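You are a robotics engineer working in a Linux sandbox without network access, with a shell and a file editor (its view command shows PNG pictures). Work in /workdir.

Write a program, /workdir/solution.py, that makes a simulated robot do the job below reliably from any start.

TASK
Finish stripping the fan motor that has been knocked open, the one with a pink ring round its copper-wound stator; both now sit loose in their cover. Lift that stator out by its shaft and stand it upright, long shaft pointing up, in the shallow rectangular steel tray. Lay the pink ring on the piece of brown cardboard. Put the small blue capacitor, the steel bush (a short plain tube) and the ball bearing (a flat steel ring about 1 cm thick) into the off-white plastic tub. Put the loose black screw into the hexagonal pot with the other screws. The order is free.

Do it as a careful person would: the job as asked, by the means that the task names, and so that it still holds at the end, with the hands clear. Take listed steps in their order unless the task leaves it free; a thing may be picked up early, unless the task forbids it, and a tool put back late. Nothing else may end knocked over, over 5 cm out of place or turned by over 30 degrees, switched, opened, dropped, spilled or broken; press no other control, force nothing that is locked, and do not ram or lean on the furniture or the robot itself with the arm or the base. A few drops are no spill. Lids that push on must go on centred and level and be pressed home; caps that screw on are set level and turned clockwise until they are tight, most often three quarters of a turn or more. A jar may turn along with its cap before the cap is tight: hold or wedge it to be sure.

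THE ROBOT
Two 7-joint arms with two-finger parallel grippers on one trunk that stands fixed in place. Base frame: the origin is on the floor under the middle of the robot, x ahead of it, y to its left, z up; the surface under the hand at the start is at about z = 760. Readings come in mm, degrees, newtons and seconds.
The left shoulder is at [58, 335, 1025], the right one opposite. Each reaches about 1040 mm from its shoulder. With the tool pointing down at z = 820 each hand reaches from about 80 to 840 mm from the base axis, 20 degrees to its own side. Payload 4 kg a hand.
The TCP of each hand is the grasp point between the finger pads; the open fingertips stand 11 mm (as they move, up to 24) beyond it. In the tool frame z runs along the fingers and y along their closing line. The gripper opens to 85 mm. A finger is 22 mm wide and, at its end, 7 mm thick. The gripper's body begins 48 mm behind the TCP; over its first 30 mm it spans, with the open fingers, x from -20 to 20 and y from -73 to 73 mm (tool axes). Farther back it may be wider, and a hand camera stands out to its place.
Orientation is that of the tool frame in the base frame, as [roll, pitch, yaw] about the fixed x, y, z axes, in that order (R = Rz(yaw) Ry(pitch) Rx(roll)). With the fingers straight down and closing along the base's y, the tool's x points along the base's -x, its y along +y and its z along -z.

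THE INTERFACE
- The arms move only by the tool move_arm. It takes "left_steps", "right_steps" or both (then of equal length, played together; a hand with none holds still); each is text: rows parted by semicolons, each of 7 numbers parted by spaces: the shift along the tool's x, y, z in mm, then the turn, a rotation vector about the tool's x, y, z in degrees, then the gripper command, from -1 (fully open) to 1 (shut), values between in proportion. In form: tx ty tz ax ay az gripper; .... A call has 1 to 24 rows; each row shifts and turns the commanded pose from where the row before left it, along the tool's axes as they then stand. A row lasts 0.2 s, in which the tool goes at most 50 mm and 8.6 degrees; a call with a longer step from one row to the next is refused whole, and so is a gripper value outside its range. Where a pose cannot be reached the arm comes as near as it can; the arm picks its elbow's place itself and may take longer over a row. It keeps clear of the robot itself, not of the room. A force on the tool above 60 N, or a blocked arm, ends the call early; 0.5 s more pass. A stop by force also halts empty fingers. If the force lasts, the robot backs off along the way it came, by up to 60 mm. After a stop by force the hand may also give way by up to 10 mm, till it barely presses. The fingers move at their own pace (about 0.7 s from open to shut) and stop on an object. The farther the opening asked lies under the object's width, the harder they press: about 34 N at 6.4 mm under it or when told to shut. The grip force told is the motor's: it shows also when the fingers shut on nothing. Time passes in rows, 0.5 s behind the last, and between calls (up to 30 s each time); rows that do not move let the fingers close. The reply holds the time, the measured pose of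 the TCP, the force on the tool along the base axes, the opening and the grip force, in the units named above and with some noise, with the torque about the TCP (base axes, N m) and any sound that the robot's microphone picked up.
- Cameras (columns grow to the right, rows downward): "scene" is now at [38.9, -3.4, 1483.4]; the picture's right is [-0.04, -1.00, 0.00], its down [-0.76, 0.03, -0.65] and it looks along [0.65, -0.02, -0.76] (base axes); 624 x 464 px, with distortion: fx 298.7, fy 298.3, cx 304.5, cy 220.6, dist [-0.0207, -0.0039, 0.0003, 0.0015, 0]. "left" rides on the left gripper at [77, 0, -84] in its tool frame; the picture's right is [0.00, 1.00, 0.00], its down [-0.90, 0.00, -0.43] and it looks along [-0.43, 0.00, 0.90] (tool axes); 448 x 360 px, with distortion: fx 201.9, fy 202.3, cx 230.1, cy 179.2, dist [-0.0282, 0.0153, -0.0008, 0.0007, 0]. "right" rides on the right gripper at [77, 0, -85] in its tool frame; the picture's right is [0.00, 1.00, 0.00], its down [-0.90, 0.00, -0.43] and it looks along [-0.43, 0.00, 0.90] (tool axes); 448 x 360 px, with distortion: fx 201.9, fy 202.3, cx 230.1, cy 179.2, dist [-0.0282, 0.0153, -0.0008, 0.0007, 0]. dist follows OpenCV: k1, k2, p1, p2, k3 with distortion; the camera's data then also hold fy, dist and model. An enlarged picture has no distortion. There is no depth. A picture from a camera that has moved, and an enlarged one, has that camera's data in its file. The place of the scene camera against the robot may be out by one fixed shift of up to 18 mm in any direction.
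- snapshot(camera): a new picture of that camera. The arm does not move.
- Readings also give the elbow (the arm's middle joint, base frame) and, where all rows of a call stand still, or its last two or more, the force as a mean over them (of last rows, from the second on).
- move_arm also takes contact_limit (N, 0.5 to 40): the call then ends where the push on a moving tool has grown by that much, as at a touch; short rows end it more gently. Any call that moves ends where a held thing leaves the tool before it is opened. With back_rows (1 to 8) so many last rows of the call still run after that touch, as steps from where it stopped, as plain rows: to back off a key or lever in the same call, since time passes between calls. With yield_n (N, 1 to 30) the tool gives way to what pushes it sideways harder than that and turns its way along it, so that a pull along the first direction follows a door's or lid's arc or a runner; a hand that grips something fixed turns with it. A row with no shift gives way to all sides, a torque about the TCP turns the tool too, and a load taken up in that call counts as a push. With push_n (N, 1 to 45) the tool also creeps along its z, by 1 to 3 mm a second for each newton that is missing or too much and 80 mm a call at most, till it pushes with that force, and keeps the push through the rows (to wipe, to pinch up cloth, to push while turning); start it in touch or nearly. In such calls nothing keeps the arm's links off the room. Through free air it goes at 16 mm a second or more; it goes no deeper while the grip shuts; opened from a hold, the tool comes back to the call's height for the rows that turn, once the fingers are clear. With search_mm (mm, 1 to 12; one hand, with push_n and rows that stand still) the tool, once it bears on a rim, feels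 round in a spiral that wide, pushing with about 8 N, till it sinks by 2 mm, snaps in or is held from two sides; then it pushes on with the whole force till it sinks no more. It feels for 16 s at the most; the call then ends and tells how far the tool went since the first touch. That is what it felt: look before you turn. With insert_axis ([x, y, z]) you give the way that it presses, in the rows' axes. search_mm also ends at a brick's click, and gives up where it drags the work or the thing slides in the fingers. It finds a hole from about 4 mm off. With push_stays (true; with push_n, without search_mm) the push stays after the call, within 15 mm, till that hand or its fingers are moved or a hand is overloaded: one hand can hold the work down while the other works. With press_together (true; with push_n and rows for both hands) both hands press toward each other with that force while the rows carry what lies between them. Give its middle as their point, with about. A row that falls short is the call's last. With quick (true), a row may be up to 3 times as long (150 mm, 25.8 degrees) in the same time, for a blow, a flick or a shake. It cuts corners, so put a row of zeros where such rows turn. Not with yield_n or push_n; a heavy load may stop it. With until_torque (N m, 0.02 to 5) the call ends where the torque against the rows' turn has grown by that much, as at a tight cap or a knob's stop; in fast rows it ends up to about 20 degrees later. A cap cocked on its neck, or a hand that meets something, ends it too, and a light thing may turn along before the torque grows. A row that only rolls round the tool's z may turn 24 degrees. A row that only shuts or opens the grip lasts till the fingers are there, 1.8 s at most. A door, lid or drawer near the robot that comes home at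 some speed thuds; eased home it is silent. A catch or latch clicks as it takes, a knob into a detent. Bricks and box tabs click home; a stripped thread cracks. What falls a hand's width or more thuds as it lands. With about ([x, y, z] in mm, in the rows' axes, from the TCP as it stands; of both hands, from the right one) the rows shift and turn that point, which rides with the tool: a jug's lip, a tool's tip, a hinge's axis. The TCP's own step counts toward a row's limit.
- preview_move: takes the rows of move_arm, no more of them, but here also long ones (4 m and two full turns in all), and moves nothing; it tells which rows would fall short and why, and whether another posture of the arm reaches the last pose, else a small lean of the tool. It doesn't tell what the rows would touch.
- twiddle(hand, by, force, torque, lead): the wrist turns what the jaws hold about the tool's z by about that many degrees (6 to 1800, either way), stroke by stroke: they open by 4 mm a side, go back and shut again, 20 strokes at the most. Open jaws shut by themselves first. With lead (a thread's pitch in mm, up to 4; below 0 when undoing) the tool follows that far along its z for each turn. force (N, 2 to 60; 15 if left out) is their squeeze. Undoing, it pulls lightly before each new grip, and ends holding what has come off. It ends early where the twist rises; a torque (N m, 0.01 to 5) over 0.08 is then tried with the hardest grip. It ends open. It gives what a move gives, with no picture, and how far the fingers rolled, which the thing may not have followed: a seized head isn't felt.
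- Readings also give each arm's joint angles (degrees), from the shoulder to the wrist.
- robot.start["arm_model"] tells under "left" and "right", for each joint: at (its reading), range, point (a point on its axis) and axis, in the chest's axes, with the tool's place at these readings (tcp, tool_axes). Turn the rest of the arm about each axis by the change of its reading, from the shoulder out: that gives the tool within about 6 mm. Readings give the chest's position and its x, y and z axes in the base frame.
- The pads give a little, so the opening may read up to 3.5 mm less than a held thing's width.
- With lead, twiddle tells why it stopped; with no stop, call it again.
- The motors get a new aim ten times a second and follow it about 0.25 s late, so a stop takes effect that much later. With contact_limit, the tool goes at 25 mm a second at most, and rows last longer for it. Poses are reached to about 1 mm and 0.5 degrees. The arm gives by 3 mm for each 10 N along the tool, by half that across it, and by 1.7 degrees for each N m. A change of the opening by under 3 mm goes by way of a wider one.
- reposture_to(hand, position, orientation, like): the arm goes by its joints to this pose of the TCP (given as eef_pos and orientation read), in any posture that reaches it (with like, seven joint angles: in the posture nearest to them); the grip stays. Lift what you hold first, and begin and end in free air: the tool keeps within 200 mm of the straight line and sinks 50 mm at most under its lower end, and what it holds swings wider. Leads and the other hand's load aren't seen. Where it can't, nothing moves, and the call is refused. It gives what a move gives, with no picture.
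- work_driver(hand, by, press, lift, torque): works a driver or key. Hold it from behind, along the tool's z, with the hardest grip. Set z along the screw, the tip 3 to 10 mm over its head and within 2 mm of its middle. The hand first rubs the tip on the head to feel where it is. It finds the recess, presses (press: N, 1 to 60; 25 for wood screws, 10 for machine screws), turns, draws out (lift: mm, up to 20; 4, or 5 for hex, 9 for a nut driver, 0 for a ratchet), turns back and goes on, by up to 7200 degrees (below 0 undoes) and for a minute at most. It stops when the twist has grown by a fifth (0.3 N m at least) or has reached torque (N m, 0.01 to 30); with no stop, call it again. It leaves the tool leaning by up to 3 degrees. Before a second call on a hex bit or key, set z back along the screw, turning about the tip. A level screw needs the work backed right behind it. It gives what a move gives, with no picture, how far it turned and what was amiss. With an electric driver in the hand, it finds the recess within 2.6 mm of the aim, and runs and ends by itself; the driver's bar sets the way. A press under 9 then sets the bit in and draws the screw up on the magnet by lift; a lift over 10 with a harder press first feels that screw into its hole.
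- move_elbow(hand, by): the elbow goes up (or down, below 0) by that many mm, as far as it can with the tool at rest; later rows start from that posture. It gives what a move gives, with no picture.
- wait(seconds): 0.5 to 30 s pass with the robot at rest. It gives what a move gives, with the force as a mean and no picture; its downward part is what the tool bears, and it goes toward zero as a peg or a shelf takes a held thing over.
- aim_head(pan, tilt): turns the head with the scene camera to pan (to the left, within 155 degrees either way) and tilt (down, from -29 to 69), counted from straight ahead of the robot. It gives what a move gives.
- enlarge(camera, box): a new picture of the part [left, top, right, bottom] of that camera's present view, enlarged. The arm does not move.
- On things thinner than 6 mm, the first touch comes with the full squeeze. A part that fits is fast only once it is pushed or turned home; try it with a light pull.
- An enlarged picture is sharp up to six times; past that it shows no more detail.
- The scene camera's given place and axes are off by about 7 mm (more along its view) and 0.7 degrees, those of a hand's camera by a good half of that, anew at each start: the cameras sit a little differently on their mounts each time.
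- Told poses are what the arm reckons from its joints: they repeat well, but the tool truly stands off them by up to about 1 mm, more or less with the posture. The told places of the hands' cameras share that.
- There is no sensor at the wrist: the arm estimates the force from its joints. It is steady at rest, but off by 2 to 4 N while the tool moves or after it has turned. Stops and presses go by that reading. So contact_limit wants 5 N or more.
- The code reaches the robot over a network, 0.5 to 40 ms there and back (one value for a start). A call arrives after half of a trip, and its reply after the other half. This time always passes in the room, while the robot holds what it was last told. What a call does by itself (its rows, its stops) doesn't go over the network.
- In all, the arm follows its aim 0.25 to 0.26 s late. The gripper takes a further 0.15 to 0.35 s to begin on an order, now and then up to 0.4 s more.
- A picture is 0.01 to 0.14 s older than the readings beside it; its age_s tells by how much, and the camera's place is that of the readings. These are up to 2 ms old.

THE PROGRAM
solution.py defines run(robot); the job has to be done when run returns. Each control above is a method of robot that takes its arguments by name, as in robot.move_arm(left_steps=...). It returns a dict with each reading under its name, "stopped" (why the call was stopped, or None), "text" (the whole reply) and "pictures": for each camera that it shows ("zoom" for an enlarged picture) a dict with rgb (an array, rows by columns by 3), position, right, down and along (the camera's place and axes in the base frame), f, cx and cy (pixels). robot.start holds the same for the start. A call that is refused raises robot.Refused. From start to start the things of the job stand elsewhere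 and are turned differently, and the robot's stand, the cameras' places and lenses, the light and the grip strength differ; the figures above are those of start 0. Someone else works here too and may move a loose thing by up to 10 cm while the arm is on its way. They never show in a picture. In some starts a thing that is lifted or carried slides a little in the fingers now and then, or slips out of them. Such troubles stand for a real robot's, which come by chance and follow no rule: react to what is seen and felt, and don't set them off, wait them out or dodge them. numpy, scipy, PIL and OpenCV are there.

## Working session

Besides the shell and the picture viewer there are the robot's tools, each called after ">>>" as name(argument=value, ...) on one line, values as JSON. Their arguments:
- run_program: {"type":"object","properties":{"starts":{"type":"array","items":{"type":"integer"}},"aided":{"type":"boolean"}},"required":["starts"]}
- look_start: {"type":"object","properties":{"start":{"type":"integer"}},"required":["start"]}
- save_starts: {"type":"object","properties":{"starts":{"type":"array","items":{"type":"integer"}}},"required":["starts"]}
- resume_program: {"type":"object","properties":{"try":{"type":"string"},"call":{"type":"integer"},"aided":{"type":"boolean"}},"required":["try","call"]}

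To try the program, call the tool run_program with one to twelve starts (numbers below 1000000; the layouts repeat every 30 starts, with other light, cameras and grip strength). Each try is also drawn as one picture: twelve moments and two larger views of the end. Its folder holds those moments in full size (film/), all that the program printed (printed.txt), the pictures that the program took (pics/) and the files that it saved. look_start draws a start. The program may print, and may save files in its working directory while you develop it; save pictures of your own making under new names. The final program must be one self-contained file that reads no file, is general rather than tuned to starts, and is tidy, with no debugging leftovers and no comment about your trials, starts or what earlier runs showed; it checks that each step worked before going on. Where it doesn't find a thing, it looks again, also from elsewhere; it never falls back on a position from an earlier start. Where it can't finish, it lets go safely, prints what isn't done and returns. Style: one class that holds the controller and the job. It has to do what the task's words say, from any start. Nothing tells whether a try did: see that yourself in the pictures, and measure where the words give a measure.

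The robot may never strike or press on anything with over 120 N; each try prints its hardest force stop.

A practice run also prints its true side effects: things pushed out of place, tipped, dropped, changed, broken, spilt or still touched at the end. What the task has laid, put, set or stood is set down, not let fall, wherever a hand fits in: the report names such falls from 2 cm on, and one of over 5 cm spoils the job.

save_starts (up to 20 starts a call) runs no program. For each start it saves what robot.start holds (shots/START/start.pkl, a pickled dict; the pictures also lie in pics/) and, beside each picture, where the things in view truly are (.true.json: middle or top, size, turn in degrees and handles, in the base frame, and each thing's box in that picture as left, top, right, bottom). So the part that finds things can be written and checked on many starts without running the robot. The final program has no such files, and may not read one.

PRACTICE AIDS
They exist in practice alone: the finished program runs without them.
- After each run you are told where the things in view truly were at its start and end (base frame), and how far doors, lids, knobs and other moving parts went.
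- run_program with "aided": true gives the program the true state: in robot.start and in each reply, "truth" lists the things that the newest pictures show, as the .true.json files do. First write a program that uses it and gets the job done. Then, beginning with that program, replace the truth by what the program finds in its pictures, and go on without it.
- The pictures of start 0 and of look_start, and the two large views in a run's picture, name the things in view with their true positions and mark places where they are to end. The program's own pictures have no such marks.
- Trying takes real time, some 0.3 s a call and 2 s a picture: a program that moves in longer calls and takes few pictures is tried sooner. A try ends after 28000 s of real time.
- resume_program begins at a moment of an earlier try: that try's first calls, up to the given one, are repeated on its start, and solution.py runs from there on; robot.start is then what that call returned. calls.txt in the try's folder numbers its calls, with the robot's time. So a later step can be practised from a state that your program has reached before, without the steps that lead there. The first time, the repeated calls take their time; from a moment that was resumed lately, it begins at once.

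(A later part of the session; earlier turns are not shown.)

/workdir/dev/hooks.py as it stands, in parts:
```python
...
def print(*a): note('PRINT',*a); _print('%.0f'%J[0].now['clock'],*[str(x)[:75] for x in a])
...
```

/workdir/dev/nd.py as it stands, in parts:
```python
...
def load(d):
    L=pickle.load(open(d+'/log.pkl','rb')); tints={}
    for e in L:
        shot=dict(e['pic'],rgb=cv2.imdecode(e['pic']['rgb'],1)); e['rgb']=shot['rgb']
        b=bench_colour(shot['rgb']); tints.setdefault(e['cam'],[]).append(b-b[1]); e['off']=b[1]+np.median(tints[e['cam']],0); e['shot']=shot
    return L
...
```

>>> run_program(starts=[30,34,35,36,37,38,39,41,42,44,46,48], aided=true)

```text
start 30: the program ran to its end; ended at 416 s after 240 calls; force stops 0; side effects: none; picture: runs/020_start30/film.png
truly, at the start (base frame, mm): burnt fan stator middle [500.0, -70.0, 837.0], turned -90.0 degrees; parts tray top [895.0, 315.0, 764.0], turned -143.0 degrees; old fan rotor ring middle [500.0, -70.0, 792.0], turned -90.0 degrees; cardboard piece middle [894.0, 37.0, 762.0], turned 5.0 degrees; old capacitor middle [698.0, 130.0, 770.0], turned 171.0 degrees; plastic tub middle [520.0, 270.0, 803.0], turned -90.0 degrees; steel bush middle [526.0, 150.0, 770.0], turned -7.0 degrees; ball bearing middle [540.0, 92.0, 765.0], turned -176.0 degrees; thick cover screw middle [519.0, -388.0, 765.0], turned -110.0 degrees; hexagonal pot middle [657.0, -65.0, 780.0], turned -84.0 degrees; rewound fan bottom cover middle [500.0, -70.0, 778.0], turned -90.0 degrees; long screwdriver middle [552.0, -212.0, 773.0], turned 41.0 degrees; long-nose pliers handle middle [543.0, -282.0, 764.0], turned to 24.0 degrees (shut 0.0, open 24.0); claw hammer middle [526.0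, -337.0, 784.0], turned -162.0 degrees; long-nose pliers middle [579.0, -288.0, 764.0], turned 68.0 degrees; short screwdriver middle [675.0, -152.0, 770.0], turned 52.0 degrees
truly, at the end (base frame, mm): burnt fan stator middle [896.0, 311.0, 836.0], turned -30.0 degrees; parts tray top [895.0, 315.0, 764.0], turned -143.0 degrees; old fan rotor ring middle [894.0, 35.0, 777.0], turned -71.0 degrees; cardboard piece middle [894.0, 37.0, 762.0], turned 5.0 degrees; old capacitor middle [539.0, 281.0, 774.0], turned 172.0 degrees; plastic tub middle [520.0, 272.0, 803.0], turned -90.0 degrees; steel bush middle [516.0, 302.0, 779.0], turned 9.0 degrees; ball bearing middle [510.0, 254.0, 769.0], turned -107.0 degrees; hexagonal pot middle [657.0, -65.0, 780.0], turned -84.0 degrees; bunch of burnt copper wire middle [596.0, -491.0, 879.0], turned 180.0 degrees; bunch of burnt copper wire middle [596.0, -453.0, 879.0], turned 90.0 degrees; rewound fan stator middle [540.0, 570.0, 837.0], turned -90.0 degrees; winder crank middle [613.0, -474.0, 867.0], turned to 0.0 degrees (shut 0.0, open 360.0); bunch of burnt copper wire middle [634.0, -491.0, 879.0], turned -90.0 degrees; winding wire middle [469.0, -558.0, 761.0]; steel pin middle [472.0, -611.0, 762.0], turned 60.0 degrees
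truly, parts that move: long-nose pliers handle turns from 0 (shut) to 24 (open) degrees: 24 at the start, 24 to 24 on the way, 24 at the end; winder crank turns from 0 (shut) to 360 (open) degrees: 0 at the start, 0 to 0 on the way, 0 at the end; combination pliers handle turns from 0 (shut) to 32 (open) degrees: 0 at the start, 0 to 0 on the way, 0 at the end
195 the capacitor is no longer where it was
416 Done.
real 652

start 34: the program ran to its end; ended at 400 s after 227 calls; force stops 0; side effects: none; picture: runs/020_start34/film.png
truly, at the start (base frame, mm): burnt fan stator middle [500.0, 30.0, 837.0], turned -90.0 degrees; parts tray top [891.0, 390.0, 764.0], turned -157.0 degrees; old fan rotor ring middle [500.0, 30.0, 792.0], turned -90.0 degrees; cardboard piece middle [923.0, 180.0, 762.0], turned 179.0 degrees; old capacitor middle [525.0, 232.0, 770.0], turned 63.0 degrees; plastic tub middle [516.0, 347.0, 803.0], turned 132.0 degrees; steel bush middle [629.0, 265.0, 770.0], turned -168.0 degrees; ball bearing middle [722.0, 386.0, 765.0], turned 24.0 degrees; thick cover screw middle [519.0, -288.0, 765.0], turned -110.0 degrees; hexagonal pot middle [657.0, 35.0, 780.0], turned -84.0 degrees; long screwdriver middle [552.0, -112.0, 773.0], turned 41.0 degrees; bunch of burnt copper wire middle [596.0, -353.0, 879.0], turned 90.0 degrees; rewound fan bottom cover middle [500.0, 30.0, 778.0], turned -90.0 degrees; long-nose pliers handle middle [543.0, -182.0, 764.0], turned to 24.0 degrees (shut 0.0, open 24.0); slot insulating paper middle [650.0, 412.0, 760.0], its own corners [[605.0, 427.0, 760.0], [645.0, 364.0, 760.0], [696.0, 397.0, 760.0], [655.0, 460.0, 760.0]], 100% lying open; leather wallet middle [622.0,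 512.0, 774.0], turned -104.0 degrees
truly, at the end (base frame, mm): burnt fan stator middle [892.0, 387.0, 836.0], turned -31.0 degrees; parts tray top [891.0, 390.0, 764.0], turned -157.0 degrees; old fan rotor ring middle [927.0, 179.0, 777.0], turned -76.0 degrees; cardboard piece middle [923.0, 180.0, 762.0], turned 179.0 degrees; old capacitor middle [540.0, 343.0, 780.0], turned -13.0 degrees; plastic tub middle [518.0, 347.0, 803.0], turned 132.0 degrees; steel bush middle [508.0, 367.0, 779.0], turned 155.0 degrees; ball bearing middle [512.0, 337.0, 769.0], turned 81.0 degrees; hexagonal pot middle [657.0, 35.0, 780.0], turned -84.0 degrees; winding wire spool middle [536.0, -541.0, 787.0], turned -90.0 degrees; rewound fan stator middle [540.0, 670.0, 837.0], turned -90.0 degrees; steel pin middle [472.0, -511.0, 762.0], turned 60.0 degrees; bunch of burnt copper wire middle [596.0, -391.0, 879.0], turned 180.0 degrees; steel pin middle [498.0, -485.0, 762.0], turned 40.0 degrees; burnt fan bottom cover middle [540.0, 670.0, 778.0], turned -70.0 degrees; winding wire middle [469.0, -458.0, 761.0]
truly, parts that move: long-nose pliers handle turns from 0 (shut) to 24 (open) degrees: 24 at the start, 24 to 24 on the way, 24 at the end; combination pliers handle turns from 0 (shut) to 32 (open) degrees: 0 at the start, 0 to 0 on the way, 0 at the end; winder crank turns from 0 (shut) to 360 (open) degrees: 0 at the start, 0 to 0 on the way, 0 at the end
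400 Done.
real 652

start 35: the program ran to its end; ended at 430 s after 253 calls; force stops 0; side effects: none; picture: runs/020_start35/film.png
truly, at the start (base frame, mm): burnt fan stator middle [450.0, -20.0, 837.0], turned -90.0 degrees; parts tray top [823.0, 310.0, 764.0], turned -89.0 degrees; old fan rotor ring middle [450.0, -20.0, 792.0], turned -90.0 degrees; cardboard piece middle [775.0, 75.0, 762.0], turned -91.0 degrees; old capacitor middle [551.0, 274.0, 770.0], turned -73.0 degrees; plastic tub middle [417.0, 236.0, 803.0], turned 93.0 degrees; steel bush middle [578.0, 218.0, 770.0], turned 87.0 degrees; ball bearing middle [674.0, 328.0, 765.0], turned 9.0 degrees; thick cover screw middle [469.0, -338.0, 765.0], turned -110.0 degrees; hexagonal pot middle [607.0, -15.0, 780.0], turned -84.0 degrees; rewound fan bottom cover middle [450.0, -20.0, 778.0], turned -90.0 degrees; long screwdriver middle [502.0, -162.0, 773.0], turned 41.0 degrees; long-nose pliers handle middle [493.0, -232.0, 764.0], turned to 24.0 degrees (shut 0.0, open 24.0)
truly, at the end (base frame, mm): burnt fan stator middle [823.0, 310.0, 836.0], turned -35.0 degrees; parts tray top [823.0, 310.0, 764.0], turned -89.0 degrees; old fan rotor ring middle [783.0, 69.0, 777.0], turned -83.0 degrees; cardboard piece middle [775.0, 75.0, 762.0], turned -91.0 degrees; old capacitor middle [440.0, 228.0, 780.0], turned -7.0 degrees; plastic tub middle [419.0, 237.0, 803.0], turned 92.0 degrees; steel bush middle [415.0, 262.0, 779.0], turned 16.0 degrees; ball bearing middle [411.0, 228.0, 769.0], turned 68.0 degrees; hexagonal pot middle [607.0, -15.0, 780.0], turned -84.0 degrees; bunch of burnt copper wire middle [546.0, -441.0, 879.0], turned 180.0 degrees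; rewound fan stator middle [490.0, 620.0, 837.0], turned -90.0 degrees; bunch of burnt copper wire middle [546.0, -403.0, 879.0], turned 90.0 degrees; winding wire spool middle [486.0, -591.0, 787.0], turned -90.0 degrees; bunch of burnt copper wire middle [584.0, -441.0, 879.0], turned -90.0 degrees; winder crank middle [563.0, -424.0, 867.0], turned to 0.0 degrees (shut 0.0, open 360.0); burnt fan bottom cover middle [490.0, 620.0, 778.0], turned -70.0 degrees
truly, parts that move: long-nose pliers handle turns from 0 (shut) to 24 (open) degrees: 24 at the start, 24 to 24 on the way, 24 at the end; winder crank turns from 0 (shut) to 360 (open) degrees: 0 at the start, 0 to 0 on the way, 0 at the end; combination pliers handle turns from 0 (shut) to 32 (open) degrees: 0 at the start, 0 to 0 on the way, 0 at the end
96 the fingers did not close on the screw
163 the load has left the fingers
362 the load has left the fingers
430 Done.
real 684

start 36: the program ran to its end; ended at 415 s after 240 calls; force stops 0; side effects: none; picture: runs/020_start36/film.png
truly, at the start (base frame, mm): burnt fan stator middle [450.0, 30.0, 837.0], turned -90.0 degrees; parts tray top [825.0, 432.0, 764.0], turned -102.0 degrees; old fan rotor ring middle [450.0, 30.0, 792.0], turned -90.0 degrees; cardboard piece middle [871.0, 132.0, 762.0], turned -89.0 degrees; old capacitor middle [527.0, 372.0, 770.0], turned -37.0 degrees; plastic tub middle [420.0, 334.0, 803.0], turned -93.0 degrees; steel bush middle [540.0, 252.0, 770.0], turned 103.0 degrees; ball bearing middle [616.0, 325.0, 765.0], turned 109.0 degrees; thick cover screw middle [469.0, -288.0, 765.0], turned -110.0 degrees; hexagonal pot middle [607.0, 35.0, 780.0], turned -84.0 degrees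; long screwdriver middle [502.0, -112.0, 773.0], turned 41.0 degrees; rewound fan bottom cover middle [450.0, 30.0, 778.0], turned -90.0 degrees; slot insulating paper middle [600.0, 412.0, 760.0], its own corners [[555.0, 427.0, 760.0], [595.0, 364.0, 760.0], [646.0, 397.0, 760.0], [605.0, 460.0, 760.0]], 100% lying open; long-nose pliers handle middle [493.0, -182.0, 764.0], turned to 24.0 degrees (shut 0.0, open 24.0); bunch of burnt copper wire middle [546.0, -353.0, 879.0], turned 90.0 degrees; claw hammer middle [476.0, -237.0, 784.0], turned -162.0 degrees
truly, at the end (base frame, mm): burnt fan stator middle [823.0, 432.0, 836.0], turned -29.0 degrees; parts tray top [825.0, 432.0, 764.0], turned -102.0 degrees; old fan rotor ring middle [872.0, 128.0, 777.0], turned -79.0 degrees; cardboard piece middle [871.0, 132.0, 762.0], turned -89.0 degrees; old capacitor middle [440.0, 339.0, 774.0], turned -19.0 degrees; plastic tub middle [420.0, 334.0, 803.0], turned -93.0 degrees; steel bush middle [408.0, 357.0, 774.0], turned 44.0 degrees; ball bearing middle [411.0, 322.0, 769.0], turned 166.0 degrees; hexagonal pot middle [607.0, 35.0, 780.0], turned -84.0 degrees; winding wire spool middle [486.0, -541.0, 787.0], turned -90.0 degrees; bunch of burnt copper wire middle [546.0, -391.0, 879.0], turned 180.0 degrees; rewound fan stator middle [490.0, 670.0, 837.0], turned -90.0 degrees; steel pin middle [422.0, -511.0, 762.0], turned 60.0 degrees; burnt fan bottom cover middle [490.0, 670.0, 778.0], turned -70.0 degrees; bunch of burnt copper wire middle [584.0, -391.0, 879.0], turned -90.0 degrees; bunch of burnt copper wire middle [546.0, -353.0, 879.0], turned 90.0 degrees
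truly, parts that move: long-nose pliers handle turns from 0 (shut) to 24 (open) degrees: 24 at the start, 24 to 24 on the way, 24 at the end; combination pliers handle turns from 0 (shut) to 32 (open) degrees: 0 at the start, 0 to 0 on the way, 0 at the end; winder crank turns from 0 (shut) to 360 (open) degrees: 0 at the start, 0 to 0 on the way, 0 at the end
168 the bush is no longer where it was
415 Done.
real 679

start 37: the program ran to its end; ended at 392 s after 222 calls; force stops 0; side effects: none; picture: runs/020_start37/film.png
truly, at the start (base frame, mm): burnt fan stator middle [450.0, -20.0, 837.0], turned -90.0 degrees; parts tray top [844.0, 402.0, 764.0], turned -141.0 degrees; old fan rotor ring middle [450.0, -20.0, 792.0], turned -90.0 degrees; cardboard piece middle [888.0, 105.0, 762.0], turned 106.0 degrees; old capacitor middle [750.0, 236.0, 770.0], turned -130.0 degrees; plastic tub middle [432.0, 295.0, 803.0], turned 14.0 degrees; steel bush middle [593.0, 275.0, 770.0], turned 10.0 degrees; ball bearing middle [469.0, 150.0, 765.0], turned -74.0 degrees; thick cover screw middle [469.0, -338.0, 765.0], turned -110.0 degrees; hexagonal pot middle [607.0, -15.0, 780.0], turned -84.0 degrees; rewound fan bottom cover middle [450.0, -20.0, 778.0], turned -90.0 degrees; long screwdriver middle [502.0, -162.0, 773.0], turned 41.0 degrees; short screwdriver middle [625.0, -102.0, 770.0], turned 52.0 degrees; long-nose pliers handle middle [493.0, -232.0, 764.0], turned to 24.0 degrees (shut 0.0, open 24.0); claw hammer middle [476.0, -287.0, 784.0], turned -162.0 degrees; long-nose pliers middle [529.0, -238.0, 764.0], turned 68.0 degrees
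truly, at the end (base frame, mm): burnt fan stator middle [843.0, 402.0, 836.0], turned -25.0 degrees; parts tray top [844.0, 402.0, 764.0], turned -141.0 degrees; old fan rotor ring middle [888.0, 102.0, 777.0], turned -74.0 degrees; cardboard piece middle [888.0, 105.0, 762.0], turned 106.0 degrees; old capacitor middle [453.0, 293.0, 781.0], turned 149.0 degrees; plastic tub middle [431.0, 292.0, 803.0], turned 14.0 degrees; steel bush middle [418.0, 310.0, 779.0], turned -47.0 degrees; ball bearing middle [430.0, 283.0, 769.0], turned 2.0 degrees; hexagonal pot middle [607.0, -15.0, 780.0], turned -84.0 degrees; bunch of burnt copper wire middle [546.0, -441.0, 879.0], turned 180.0 degrees; rewound fan stator middle [490.0, 620.0, 837.0], turned -90.0 degrees; bunch of burnt copper wire middle [546.0, -403.0, 879.0], turned 90.0 degrees; winding wire spool middle [486.0, -591.0, 787.0], turned -90.0 degrees; bunch of burnt copper wire middle [584.0, -441.0, 879.0], turned -90.0 degrees; winder crank middle [563.0, -424.0, 867.0], turned to 0.0 degrees (shut 0.0, open 360.0); steel pin middle [422.0, -561.0, 762.0], turned 60.0 degrees
truly, parts that move: long-nose pliers handle turns from 0 (shut) to 24 (open) degrees: 24 at the start, 24 to 24 on the way, 24 at the end; winder crank turns from 0 (shut) to 360 (open) degrees: 0 at the start, 0 to 0 on the way, 0 at the end; combination pliers handle turns from 0 (shut) to 32 (open) degrees: 0 at the start, 0 to 0 on the way, 0 at the end
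392 Done.
real 667

start 38: the program ran to its end; ended at 385 s after 222 calls; force stops 0; side effects: none; picture: runs/020_start38/film.png
truly, at the start (base frame, mm): burnt fan stator middle [500.0, 30.0, 837.0], turned -90.0 degrees; parts tray top [849.0, 470.0, 764.0], turned -68.0 degrees; old fan rotor ring middle [500.0, 30.0, 792.0], turned -90.0 degrees; cardboard piece middle [895.0, 139.0, 762.0], turned -119.0 degrees; old capacitor middle [685.0, 236.0, 770.0], turned 124.0 degrees; plastic tub middle [494.0, 321.0, 803.0], turned -171.0 degrees; steel bush middle [441.0, 224.0, 770.0], turned -72.0 degrees; ball bearing middle [717.0, 292.0, 765.0], turned -77.0 degrees; thick cover screw middle [519.0, -288.0, 765.0], turned -110.0 degrees; hexagonal pot middle [657.0, 35.0, 780.0], turned -84.0 degrees; rewound fan bottom cover middle [500.0, 30.0, 778.0], turned -90.0 degrees; long screwdriver middle [552.0, -112.0, 773.0], turned 41.0 degrees; slot insulating paper middle [650.0, 412.0, 760.0], its own corners [[605.0, 427.0, 760.0], [645.0, 364.0, 760.0], [696.0, 397.0, 760.0], [655.0, 460.0, 760.0]], 100% lying open; leather wallet middle [622.0, 512.0, 774.0], turned -104.0 degrees; long-nose pliers handle middle [543.0, -182.0, 764.0], turned to 24.0 degrees (shut 0.0, open 24.0)
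truly, at the end (base frame, mm): burnt fan stator middle [848.0, 470.0, 836.0], turned -25.0 degrees; parts tray top [849.0, 470.0, 764.0], turned -68.0 degrees; old fan rotor ring middle [897.0, 137.0, 777.0], turned -80.0 degrees; cardboard piece middle [895.0, 139.0, 762.0], turned -119.0 degrees; old capacitor middle [516.0, 322.0, 780.0], turned 165.0 degrees; plastic tub middle [494.0, 322.0, 803.0], turned -171.0 degrees; steel bush middle [486.0, 345.0, 779.0], turned -156.0 degrees; ball bearing middle [489.0, 312.0, 769.0], turned -23.0 degrees; hexagonal pot middle [657.0, 35.0, 780.0], turned -84.0 degrees; winding wire spool middle [536.0, -541.0, 787.0], turned -90.0 degrees; rewound fan stator middle [540.0, 670.0, 837.0], turned -90.0 degrees; steel pin middle [472.0, -511.0, 762.0], turned 60.0 degrees; bunch of burnt copper wire middle [596.0, -391.0, 879.0], turned 180.0 degrees; burnt fan bottom cover middle [540.0, 670.0, 778.0], turned -70.0 degrees; steel pin middle [498.0, -485.0, 762.0], turned 40.0 degrees; winding wire middle [469.0, -458.0, 761.0]
truly, parts that move: long-nose pliers handle turns from 0 (shut) to 24 (open) degrees: 24 at the start, 24 to 24 on the way, 24 at the end; combination pliers handle turns from 0 (shut) to 32 (open) degrees: 0 at the start, 0 to 0 on the way, 0 at the end; winder crank turns from 0 (shut) to 360 (open) degrees: 0 at the start, 0 to 0 on the way, 0 at the end
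385 Done.
real 633

start 39: the program ran to its end; ended at 438 s after 253 calls; force stops 0; side effects: none; picture: runs/020_start39/film.png
truly, at the start (base frame, mm): burnt fan stator middle [450.0, -70.0, 837.0], turned -90.0 degrees; parts tray top [804.0, 280.0, 764.0], turned -178.0 degrees; old fan rotor ring middle [450.0, -70.0, 792.0], turned -90.0 degrees; cardboard piece middle [816.0, 98.0, 762.0], turned 172.0 degrees; old capacitor middle [556.0, 176.0, 770.0], turned 71.0 degrees; plastic tub middle [423.0, 293.0, 803.0], turned 170.0 degrees; steel bush middle [481.0, 196.0, 770.0], turned 169.0 degrees; ball bearing middle [477.0, 132.0, 765.0], turned -36.0 degrees; thick cover screw middle [469.0, -388.0, 765.0], turned -110.0 degrees; hexagonal pot middle [607.0, -65.0, 780.0], turned -84.0 degrees; slot insulating paper middle [600.0, 312.0, 760.0], its own corners [[555.0, 327.0, 760.0], [595.0, 264.0, 760.0], [646.0, 297.0, 760.0], [605.0, 360.0, 760.0]], 100% lying open; rewound fan bottom cover middle [450.0, -70.0, 778.0], turned -90.0 degrees; leather wallet middle [572.0, 412.0, 774.0], turned -104.0 degrees; long screwdriver middle [502.0, -212.0, 773.0], turned 41.0 degrees; long-nose pliers handle middle [493.0, -282.0, 764.0], turned to 24.0 degrees (shut 0.0, open 24.0); short screwdriver middle [625.0, -152.0, 770.0], turned 52.0 degrees
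truly, at the end (base frame, mm): burnt fan stator middle [803.0, 280.0, 836.0], turned -37.0 degrees; parts tray top [804.0, 280.0, 764.0], turned -178.0 degrees; old fan rotor ring middle [818.0, 93.0, 777.0], turned -74.0 degrees; cardboard piece middle [816.0, 98.0, 762.0], turned 172.0 degrees; old capacitor middle [454.0, 288.0, 783.0], turned -6.0 degrees; plastic tub middle [422.0, 292.0, 803.0], turned 169.0 degrees; steel bush middle [409.0, 319.0, 779.0], turned -153.0 degrees; ball bearing middle [416.0, 286.0, 769.0], turned -14.0 degrees; hexagonal pot middle [607.0, -65.0, 780.0], turned -84.0 degrees; bunch of burnt copper wire middle [546.0, -491.0, 879.0], turned 180.0 degrees; bunch of burnt copper wire middle [546.0, -453.0, 879.0], turned 90.0 degrees; bunch of burnt copper wire middle [584.0, -491.0, 879.0], turned -90.0 degrees; winder crank middle [563.0, -474.0, 867.0], turned to 0.0 degrees (shut 0.0, open 360.0); bunch of burnt copper wire middle [584.0, -453.0, 879.0], turned 0.0 degrees; rewound fan stator middle [490.0, 570.0, 837.0], turned -90.0 degrees; winding wire spool middle [486.0, -641.0, 787.0], turned -90.0 degrees
truly, parts that move: long-nose pliers handle turns from 0 (shut) to 24 (open) degrees: 24 at the start, 24 to 24 on the way, 24 at the end; winder crank turns from 0 (shut) to 360 (open) degrees: 0 at the start, 0 to 0 on the way, 0 at the end; combination pliers handle turns from 0 (shut) to 32 (open) degrees: 0 at the start, 0 to 0 on the way, 0 at the end
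139 the bearing is no longer where it was
162 the load has left the fingers
438 Done.
real 688

start 41: the program ran to its end; ended at 507 s after 299 calls; force stops 0; side effects: none; picture: runs/020_start41/film.png
truly, at the start (base frame, mm): burnt fan stator middle [450.0, 30.0, 837.0], turned -90.0 degrees; parts tray top [854.0, 420.0, 764.0], turned -119.0 degrees; old fan rotor ring middle [450.0, 30.0, 792.0], turned -90.0 degrees; cardboard piece middle [866.0, 109.0, 762.0], turned 20.0 degrees; old capacitor middle [625.0, 312.0, 770.0], turned 65.0 degrees; plastic tub middle [443.0, 361.0, 803.0], turned -158.0 degrees; steel bush middle [551.0, 299.0, 770.0], turned 91.0 degrees; ball bearing middle [492.0, 217.0, 765.0], turned 26.0 degrees; thick cover screw middle [469.0, -288.0, 765.0], turned -110.0 degrees; hexagonal pot middle [607.0, 35.0, 780.0], turned -84.0 degrees; rewound fan bottom cover middle [450.0, 30.0, 778.0], turned -90.0 degrees; long screwdriver middle [502.0, -112.0, 773.0], turned 41.0 degrees; long-nose pliers handle middle [493.0, -182.0, 764.0], turned to 24.0 degrees (shut 0.0, open 24.0); claw hammer middle [476.0, -237.0, 784.0], turned -162.0 degrees; long-nose pliers middle [529.0, -188.0, 764.0], turned 68.0 degrees; short screwdriver middle [625.0, -52.0, 770.0], turned 52.0 degrees
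truly, at the end (base frame, mm): burnt fan stator middle [850.0, 422.0, 836.0], turned -24.0 degrees; parts tray top [854.0, 420.0, 764.0], turned -119.0 degrees; old fan rotor ring middle [868.0, 106.0, 777.0], turned -70.0 degrees; cardboard piece middle [866.0, 109.0, 762.0], turned 20.0 degrees; old capacitor middle [458.0, 356.0, 780.0], turned 1.0 degrees; plastic tub middle [443.0, 361.0, 803.0], turned -158.0 degrees; steel bush middle [433.0, 381.0, 774.0], turned 44.0 degrees; ball bearing middle [435.0, 338.0, 769.0], turned 146.0 degrees; hexagonal pot middle [607.0, 35.0, 780.0], turned -84.0 degrees; winding wire spool middle [486.0, -541.0, 787.0], turned -90.0 degrees; bunch of burnt copper wire middle [546.0, -391.0, 879.0], turned 180.0 degrees; rewound fan stator middle [490.0, 670.0, 837.0], turned -90.0 degrees; steel pin middle [422.0, -511.0, 762.0], turned 60.0 degrees; burnt fan bottom cover middle [490.0, 670.0, 778.0], turned -70.0 degrees; bunch of burnt copper wire middle [584.0, -391.0, 879.0], turned -90.0 degrees; bunch of burnt copper wire middle [546.0, -353.0, 879.0], turned 90.0 degrees
truly, parts that move: long-nose pliers handle turns from 0 (shut) to 24 (open) degrees: 24 at the start, 24 to 24 on the way, 24 at the end; combination pliers handle turns from 0 (shut) to 32 (open) degrees: 0 at the start, 0 to 0 on the way, 0 at the end; winder crank turns from 0 (shut) to 360 (open) degrees: 0 at the start, 0 to 0 on the way, 0 at the end
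135 the load has left the fingers
156 the load has left the fingers
182 the load has left the fingers
382 the load has left the fingers
507 Done.
real 826

start 42: the program ran to its end; ended at 472 s after 263 calls; force stops 0; side effects: none; picture: runs/020_start42/film.png
truly, at the start (base frame, mm): burnt fan stator middle [450.0, 30.0, 837.0], turned -90.0 degrees; parts tray top [827.0, 479.0, 764.0], turned 135.0 degrees; old fan rotor ring middle [450.0, 30.0, 792.0], turned -90.0 degrees; cardboard piece middle [900.0, 199.0, 762.0], turned 2.0 degrees; old capacitor middle [739.0, 148.0, 770.0], turned 56.0 degrees; plastic tub middle [472.0, 339.0, 803.0], turned -152.0 degrees; steel bush middle [441.0, 216.0, 770.0], turned 162.0 degrees; ball bearing middle [608.0, 253.0, 765.0], turned 34.0 degrees; thick cover screw middle [469.0, -288.0, 765.0], turned -110.0 degrees; hexagonal pot middle [607.0, 35.0, 780.0], turned -84.0 degrees; long screwdriver middle [502.0, -112.0, 773.0], turned 41.0 degrees; rewound fan bottom cover middle [450.0, 30.0, 778.0], turned -90.0 degrees; bunch of burnt copper wire middle [546.0, -353.0, 879.0], turned 90.0 degrees; long-nose pliers handle middle [493.0, -182.0, 764.0], turned to 24.0 degrees (shut 0.0, open 24.0); claw hammer middle [476.0, -237.0, 784.0], turned -162.0 degrees; bunch of burnt copper wire middle [584.0, -353.0, 879.0], turned 0.0 degrees
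truly, at the end (base frame, mm): burnt fan stator middle [829.0, 480.0, 836.0], turned -24.0 degrees; parts tray top [827.0, 479.0, 764.0], turned 135.0 degrees; old fan rotor ring middle [901.0, 199.0, 777.0], turned 1.0 degrees; cardboard piece middle [900.0, 199.0, 762.0], turned 2.0 degrees; old capacitor middle [487.0, 342.0, 779.0], turned 20.0 degrees; plastic tub middle [473.0, 340.0, 803.0], turned -152.0 degrees; steel bush middle [460.0, 360.0, 774.0], turned 170.0 degrees; ball bearing middle [477.0, 316.0, 769.0], turned -163.0 degrees; hexagonal pot middle [607.0, 35.0, 780.0], turned -84.0 degrees; winding wire spool middle [486.0, -541.0, 787.0], turned -90.0 degrees; rewound fan stator middle [490.0, 670.0, 837.0], turned -90.0 degrees; bunch of burnt copper wire middle [546.0, -391.0, 879.0], turned 180.0 degrees; steel pin middle [422.0, -511.0, 762.0], turned 60.0 degrees; burnt fan bottom cover middle [490.0, 670.0, 778.0], turned -70.0 degrees; bunch of burnt copper wire middle [584.0, -391.0, 879.0], turned -90.0 degrees; bunch of burnt copper wire middle [546.0, -353.0, 879.0], turned 90.0 degrees
truly, parts that move: long-nose pliers handle turns from 0 (shut) to 24 (open) degrees: 24 at the start, 24 to 24 on the way, 24 at the end; combination pliers handle turns from 0 (shut) to 32 (open) degrees: 0 at the start, 0 to 0 on the way, 0 at the end; winder crank turns from 0 (shut) to 360 (open) degrees: 0 at the start, 0 to 0 on the way, 0 at the end
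314 the load has left the fingers
405 the ring droops in the fingers
472 Done.
real 843

start 44: the program ran to its end; ended at 420 s after 238 calls; force stops 0; side effects: none; picture: runs/020_start44/film.png
truly, at the start (base frame, mm): burnt fan stator middle [450.0, 30.0, 837.0], turned -90.0 degrees; parts tray top [888.0, 422.0, 764.0], turned -160.0 degrees; old fan rotor ring middle [450.0, 30.0, 792.0], turned -90.0 degrees; cardboard piece middle [838.0, 139.0, 762.0], turned 100.0 degrees; old capacitor middle [678.0, 383.0, 770.0], turned -51.0 degrees; plastic tub middle [474.0, 356.0, 803.0], turned 176.0 degrees; steel bush middle [479.0, 254.0, 770.0], turned -165.0 degrees; ball bearing middle [645.0, 268.0, 765.0], turned 27.0 degrees; thick cover screw middle [469.0, -288.0, 765.0], turned -110.0 degrees; hexagonal pot middle [607.0, 35.0, 780.0], turned -84.0 degrees; rewound fan bottom cover middle [450.0, 30.0, 778.0], turned -90.0 degrees; long screwdriver middle [502.0, -112.0, 773.0], turned 41.0 degrees; long-nose pliers handle middle [493.0, -182.0, 764.0], turned to 24.0 degrees (shut 0.0, open 24.0); claw hammer middle [476.0, -237.0, 784.0], turned -162.0 degrees; short screwdriver middle [625.0, -52.0, 770.0], turned 52.0 degrees; slot insulating paper middle [600.0, 412.0, 760.0], its own corners [[555.0, 427.0, 760.0], [595.0, 364.0, 760.0], [646.0, 397.0, 760.0], [605.0, 460.0, 760.0]], 100% lying open
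truly, at the end (base frame, mm): burnt fan stator middle [885.0, 421.0, 836.0], turned -24.0 degrees; parts tray top [888.0, 422.0, 764.0], turned -160.0 degrees; old fan rotor ring middle [842.0, 133.0, 777.0], turned -79.0 degrees; cardboard piece middle [838.0, 139.0, 762.0], turned 100.0 degrees; old capacitor middle [494.0, 367.0, 774.0], turned -13.0 degrees; plastic tub middle [474.0, 357.0, 803.0], turned 176.0 degrees; steel bush middle [461.0, 384.0, 779.0], turned -150.0 degrees; ball bearing middle [469.0, 344.0, 769.0], turned 89.0 degrees; hexagonal pot middle [607.0, 35.0, 780.0], turned -84.0 degrees; winding wire spool middle [486.0, -541.0, 787.0], turned -90.0 degrees; bunch of burnt copper wire middle [546.0, -391.0, 879.0], turned 180.0 degrees; rewound fan stator middle [490.0, 670.0, 837.0], turned -90.0 degrees; steel pin middle [422.0, -511.0, 762.0], turned 60.0 degrees; burnt fan bottom cover middle [490.0, 670.0, 778.0], turned -70.0 degrees; bunch of burnt copper wire middle [584.0, -391.0, 879.0], turned -90.0 degrees; bunch of burnt copper wire middle [546.0, -353.0, 879.0], turned 90.0 degrees
truly, parts that move: long-nose pliers handle turns from 0 (shut) to 24 (open) degrees: 24 at the start, 24 to 24 on the way, 24 at the end; combination pliers handle turns from 0 (shut) to 32 (open) degrees: 0 at the start, 0 to 0 on the way, 0 at the end; winder crank turns from 0 (shut) to 360 (open) degrees: 0 at the start, 0 to 0 on the way, 0 at the end
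197 the load has left the fingers
420 Done.
real 707

start 46: the program ran to its end; ended at 409 s after 238 calls; force stops 0; side effects: none; picture: runs/020_start46/film.png
truly, at the start (base frame, mm): burnt fan stator middle [450.0, -20.0, 837.0], turned -90.0 degrees; parts tray top [858.0, 427.0, 764.0], turned -46.0 degrees; old fan rotor ring middle [450.0, -20.0, 792.0], turned -90.0 degrees; cardboard piece middle [814.0, 64.0, 762.0], turned 3.0 degrees; old capacitor middle [674.0, 272.0, 770.0], turned 83.0 degrees; plastic tub middle [423.0, 351.0, 803.0], turned 86.0 degrees; steel bush middle [590.0, 215.0, 770.0], turned -69.0 degrees; ball bearing middle [489.0, 200.0, 765.0], turned -144.0 degrees; thick cover screw middle [469.0, -338.0, 765.0], turned -110.0 degrees; hexagonal pot middle [607.0, -15.0, 780.0], turned -84.0 degrees; rewound fan bottom cover middle [450.0, -20.0, 778.0], turned -90.0 degrees; long screwdriver middle [502.0, -162.0, 773.0], turned 41.0 degrees; slot insulating paper middle [600.0, 362.0, 760.0], its own corners [[555.0, 377.0, 760.0], [595.0, 314.0, 760.0], [646.0, 347.0, 760.0], [605.0, 410.0, 760.0]], 100% lying open; leather wallet middle [572.0, 462.0, 774.0], turned -104.0 degrees; long-nose pliers handle middle [493.0, -232.0, 764.0], turned to 24.0 degrees (shut 0.0, open 24.0); short screwdriver middle [625.0, -102.0, 770.0], turned 52.0 degrees
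truly, at the end (base frame, mm): burnt fan stator middle [857.0, 427.0, 836.0], turned -21.0 degrees; parts tray top [858.0, 427.0, 764.0], turned -46.0 degrees; old fan rotor ring middle [816.0, 57.0, 777.0], turned -81.0 degrees; cardboard piece middle [814.0, 64.0, 762.0], turned 3.0 degrees; old capacitor middle [444.0, 355.0, 774.0], turned -20.0 degrees; plastic tub middle [423.0, 349.0, 803.0], turned 86.0 degrees; steel bush middle [412.0, 371.0, 774.0], turned -136.0 degrees; ball bearing middle [416.0, 335.0, 769.0], turned -79.0 degrees; hexagonal pot middle [607.0, -15.0, 780.0], turned -84.0 degrees; bunch of burnt copper wire middle [546.0, -441.0, 879.0], turned 180.0 degrees; rewound fan stator middle [490.0, 620.0, 837.0], turned -90.0 degrees; bunch of burnt copper wire middle [546.0, -403.0, 879.0], turned 90.0 degrees; winding wire spool middle [486.0, -591.0, 787.0], turned -90.0 degrees; bunch of burnt copper wire middle [584.0, -441.0, 879.0], turned -90.0 degrees; winder crank middle [563.0, -424.0, 867.0], turned to 0.0 degrees (shut 0.0, open 360.0); burnt fan bottom cover middle [490.0, 620.0, 778.0], turned -70.0 degrees
truly, parts that move: long-nose pliers handle turns from 0 (shut) to 24 (open) degrees: 24 at the start, 24 to 24 on the way, 24 at the end; winder crank turns from 0 (shut) to 360 (open) degrees: 0 at the start, 0 to 0 on the way, 0 at the end; combination pliers handle turns from 0 (shut) to 32 (open) degrees: 0 at the start, 0 to 0 on the way, 0 at the end
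133 the bearing is no longer where it was
409 Done.
real 713

start 48: the program ran to its end; ended at 410 s after 225 calls; force stops 0; side effects: none; picture: runs/020_start48/film.png
truly, at the start (base frame, mm): burnt fan stator middle [450.0, -20.0, 837.0], turned -90.0 degrees; parts tray top [868.0, 407.0, 764.0], turned 94.0 degrees; old fan rotor ring middle [450.0, -20.0, 792.0], turned -90.0 degrees; cardboard piece middle [860.0, 84.0, 762.0], turned 108.0 degrees; old capacitor middle [477.0, 130.0, 770.0], turned -153.0 degrees; plastic tub middle [427.0, 287.0, 803.0], turned 20.0 degrees; steel bush middle [387.0, 134.0, 770.0], turned -149.0 degrees; ball bearing middle [581.0, 192.0, 765.0], turned -148.0 degrees; thick cover screw middle [469.0, -338.0, 765.0], turned -110.0 degrees; hexagonal pot middle [607.0, -15.0, 780.0], turned -84.0 degrees; slot insulating paper middle [600.0, 362.0, 760.0], its own corners [[555.0, 377.0, 760.0], [595.0, 314.0, 760.0], [646.0, 347.0, 760.0], [605.0, 410.0, 760.0]], 100% lying open; leather wallet middle [572.0, 462.0, 774.0], turned -104.0 degrees; rewound fan bottom cover middle [450.0, -20.0, 778.0], turned -90.0 degrees; long screwdriver middle [502.0, -162.0, 773.0], turned 41.0 degrees; thin screwdriver middle [629.0, 74.0, 766.0], turned 37.0 degrees; long-nose pliers handle middle [493.0, -232.0, 764.0], turned to 24.0 degrees (shut 0.0, open 24.0)
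truly, at the end (base frame, mm): burnt fan stator middle [869.0, 406.0, 836.0], turned -23.0 degrees; parts tray top [868.0, 407.0, 764.0], turned 94.0 degrees; old fan rotor ring middle [864.0, 81.0, 777.0], turned -79.0 degrees; cardboard piece middle [860.0, 84.0, 762.0], turned 108.0 degrees; old capacitor middle [445.0, 283.0, 781.0], turned -180.0 degrees; plastic tub middle [427.0, 287.0, 803.0], turned 20.0 degrees; steel bush middle [431.0, 309.0, 774.0], turned 161.0 degrees; ball bearing middle [420.0, 273.0, 769.0], turned -74.0 degrees; hexagonal pot middle [607.0, -15.0, 780.0], turned -84.0 degrees; bunch of burnt copper wire middle [546.0, -441.0, 879.0], turned 180.0 degrees; bunch of burnt copper wire middle [546.0, -403.0, 879.0], turned 90.0 degrees; rewound fan stator middle [490.0, 620.0, 837.0], turned -90.0 degrees; winding wire spool middle [486.0, -591.0, 787.0], turned -90.0 degrees; bunch of burnt copper wire middle [584.0, -441.0, 879.0], turned -90.0 degrees; winder crank middle [563.0, -424.0, 867.0], turned to 0.0 degrees (shut 0.0, open 360.0); steel pin middle [422.0, -561.0, 762.0], turned 60.0 degrees
truly, parts that move: long-nose pliers handle turns from 0 (shut) to 24 (open) degrees: 24 at the start, 24 to 24 on the way, 24 at the end; winder crank turns from 0 (shut) to 360 (open) degrees: 0 at the start, 0 to 0 on the way, 0 at the end; combination pliers handle turns from 0 (shut) to 32 (open) degrees: 0 at the start, 0 to 0 on the way, 0 at the end
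410 Done.
real 741
```

```bash
cd /workdir; cat > dev/st_end.py <<'E'
exec(open('/workdir/dev/nd.py').read())
for d in sorted(glob.glob('runs/'+sys.argv[1])):
    L=pickle.load(open(d+'/log.pkl','rb')); t=L[-1]['truth']
    print(d[5:],'screw-pot',t['screw']['c']-t['pot']['c'],'stator tilt',t['stator'].get('tilt'),'ring tilt',t['ring'].get('tilt'),'cover',t['cover']['c'],[l.split()[3] for l in open(d+'/trace.txt') if 'DROOP' in l])
E
python3 dev/st_end.py '020_*'; awk '$1>85 && $1<112' runs/020_start35/trace.txt | cut -c1-170 | grep -v 'travel\|hover'; tail -5 runs/020_start35/printed.txt; ls runs/020_start35/film | head -20
```

```text
020_start30 screw-pot [-3.  1.  9.] stator tilt 0 ring tilt 0 cover [500. -70. 778.] ['3.2', '2.8']
020_start34 screw-pot [2. 4. 7.] stator tilt 0 ring tilt 0 cover [500.  29. 778.] ['3.1', '3.0']
020_start35 screw-pot [-1.  1.  9.] stator tilt 0 ring tilt 0 cover [451. -20. 778.] ['10.0', '9.9']
020_start36 screw-pot [-2.  1.  9.] stator tilt 0 ring tilt 0 cover [450.  30. 778.] ['5.1', '5.5']
020_start37 screw-pot [-3.  1.  9.] stator tilt 0 ring tilt 0 cover [449. -20. 778.] ['2.8', '2.5']
020_start38 screw-pot [3. 2. 8.] stator tilt 0 ring tilt 0 cover [500.  30. 778.] ['3.2', '3.0']
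020_start39 screw-pot [1. 0. 8.] stator tilt 0 ring tilt 0 cover [456. -69. 778.] ['4.5', '4.2']
020_start41 screw-pot [-1.  1.  6.] stator tilt 0 ring tilt 0 cover [449.  23. 778.] ['3.2', '3.0']
020_start42 screw-pot [4. 3. 7.] stator tilt 0 ring tilt 0 cover [448.  33. 778.] ['15.5', '2.0', '1.4']
020_start44 screw-pot [ 0. -2.  6.] stator tilt 0 ring tilt 0 cover [450.  30. 778.] ['6.2', '5.5']
020_start46 screw-pot [3. 2. 8.] stator tilt 0 ring tilt 0 cover [452. -20. 778.] ['7.4', '7.0']
020_start48 screw-pot [1. 0. 6.] stator tilt 0 ring tilt 0 cover [450. -20. 778.] ['6.0', '6.0']
  86.9     move_a stow/pick r [469.2, -335.5, 919.9] F [-1.6, 1.0, -0.9] w 24.0 0.0 q [-47  55 -89 103  56  82  15] Ez 1270 
  86.9 FIND screw glance #17 score 0.66 [ 469.4 -335.3  764. ] yaw 249 (24, 10) off 0.3 err [0.4 2.7]
  91.7     move_a pick/reach_for r [469.4, -335.8, 823.9] F [1.3, 0.6, 0.6] w 23.6 0.0 q [-44  62 -79 110  66  72   9] Ez 1227 
  91.7 FIND screw glance #18 score 0.57 [ 470.  -334.2  764. ] yaw 251 (24, 10) off 1.5 err [1.  3.8]
  94.2     move_a pick/reach_for r [469.2, -336.0, 785.1] F [-0.5, 0.5, -0.1] w 23.6 0.0 q [-43  66 -76 112  72  69   6] Ez 1203 
  95.7     move_a close_on/grip r [469.4, -334.9, 792.3] F [-3.3, 0.6, 12.9] w 0.0 26.9 q [-43  65 -76 112  71  69   7] Ez 1207 
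  95.7 PRINT the fingers did not close on the screw
  97.4     move_a let_go/grip r [469.5, -334.9, 792.4] F [0.4, -0.1, -1.2] w 8.0 0.0 q [-43  65 -76 112  71  69   7] Ez 1208 
  99.5     move_a let_go/rise r [469.3, -335.7, 1000.6] F [-0.5, 0.8, -0.6] w 8.0 0.1 q [-48  49 -94  94  49  90  21] Ez 1305 
 101.0     move_a stow/grip r [469.3, -335.6, 1000.6] F [-0.2, 0.5, -0.6] w 84.8 0.0 q [-48  49 -94  94  49  90  21] Ez 1305 
 103.3 FIND pot look #19 score 0.72 [606.5 -16.4 800. ] yaw 36 (108, 94) off 0.0 err [-0.5 -1.4]
 103.3 UNLIKE 174 0.0s
 105.8 FIND screw look #20 score 0.66 [ 470.4 -335.9  764. ] yaw 249 (24, 10) off 1.4 err [0.4 3.1]
 105.8 CHOOSE_GRIP (array([ 470.4, -335.9,  784.9]), array([180. ,   0. ,  68.6]), 24) 0.1s
 107.9     move_a pick/grip r [411.6, -334.6, 999.9] F [0.5, 1.2, -1.0] w 23.6 0.0 q [-71  29 -97 114  38  62 -41] Ez 1397 
 110.6     move_a stow/pick r [471.2, -335.5, 919.9] F [-1.3, -0.1, -1.1] w 23.6 0.0 q [-47  55 -88 102  56  81  16] Ez 1272 
 110.6 FIND screw glance #21 score 0.64 [ 470.7 -335.6  764. ] yaw 249 (24, 10) off 0.5 err [0.7 3.4]
96 the fingers did not close on the screw
163 the load has left the fingers
362 the load has left the fingers
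430 Done.
real 684
00_0s.png
01_18s.png
02_55s.png
03_82s.png
04_111s.png
05_132s.png
06_168s.png
07_203s.png
08_253s.png
09_297s.png
10_368s.png
11_430s.png
```

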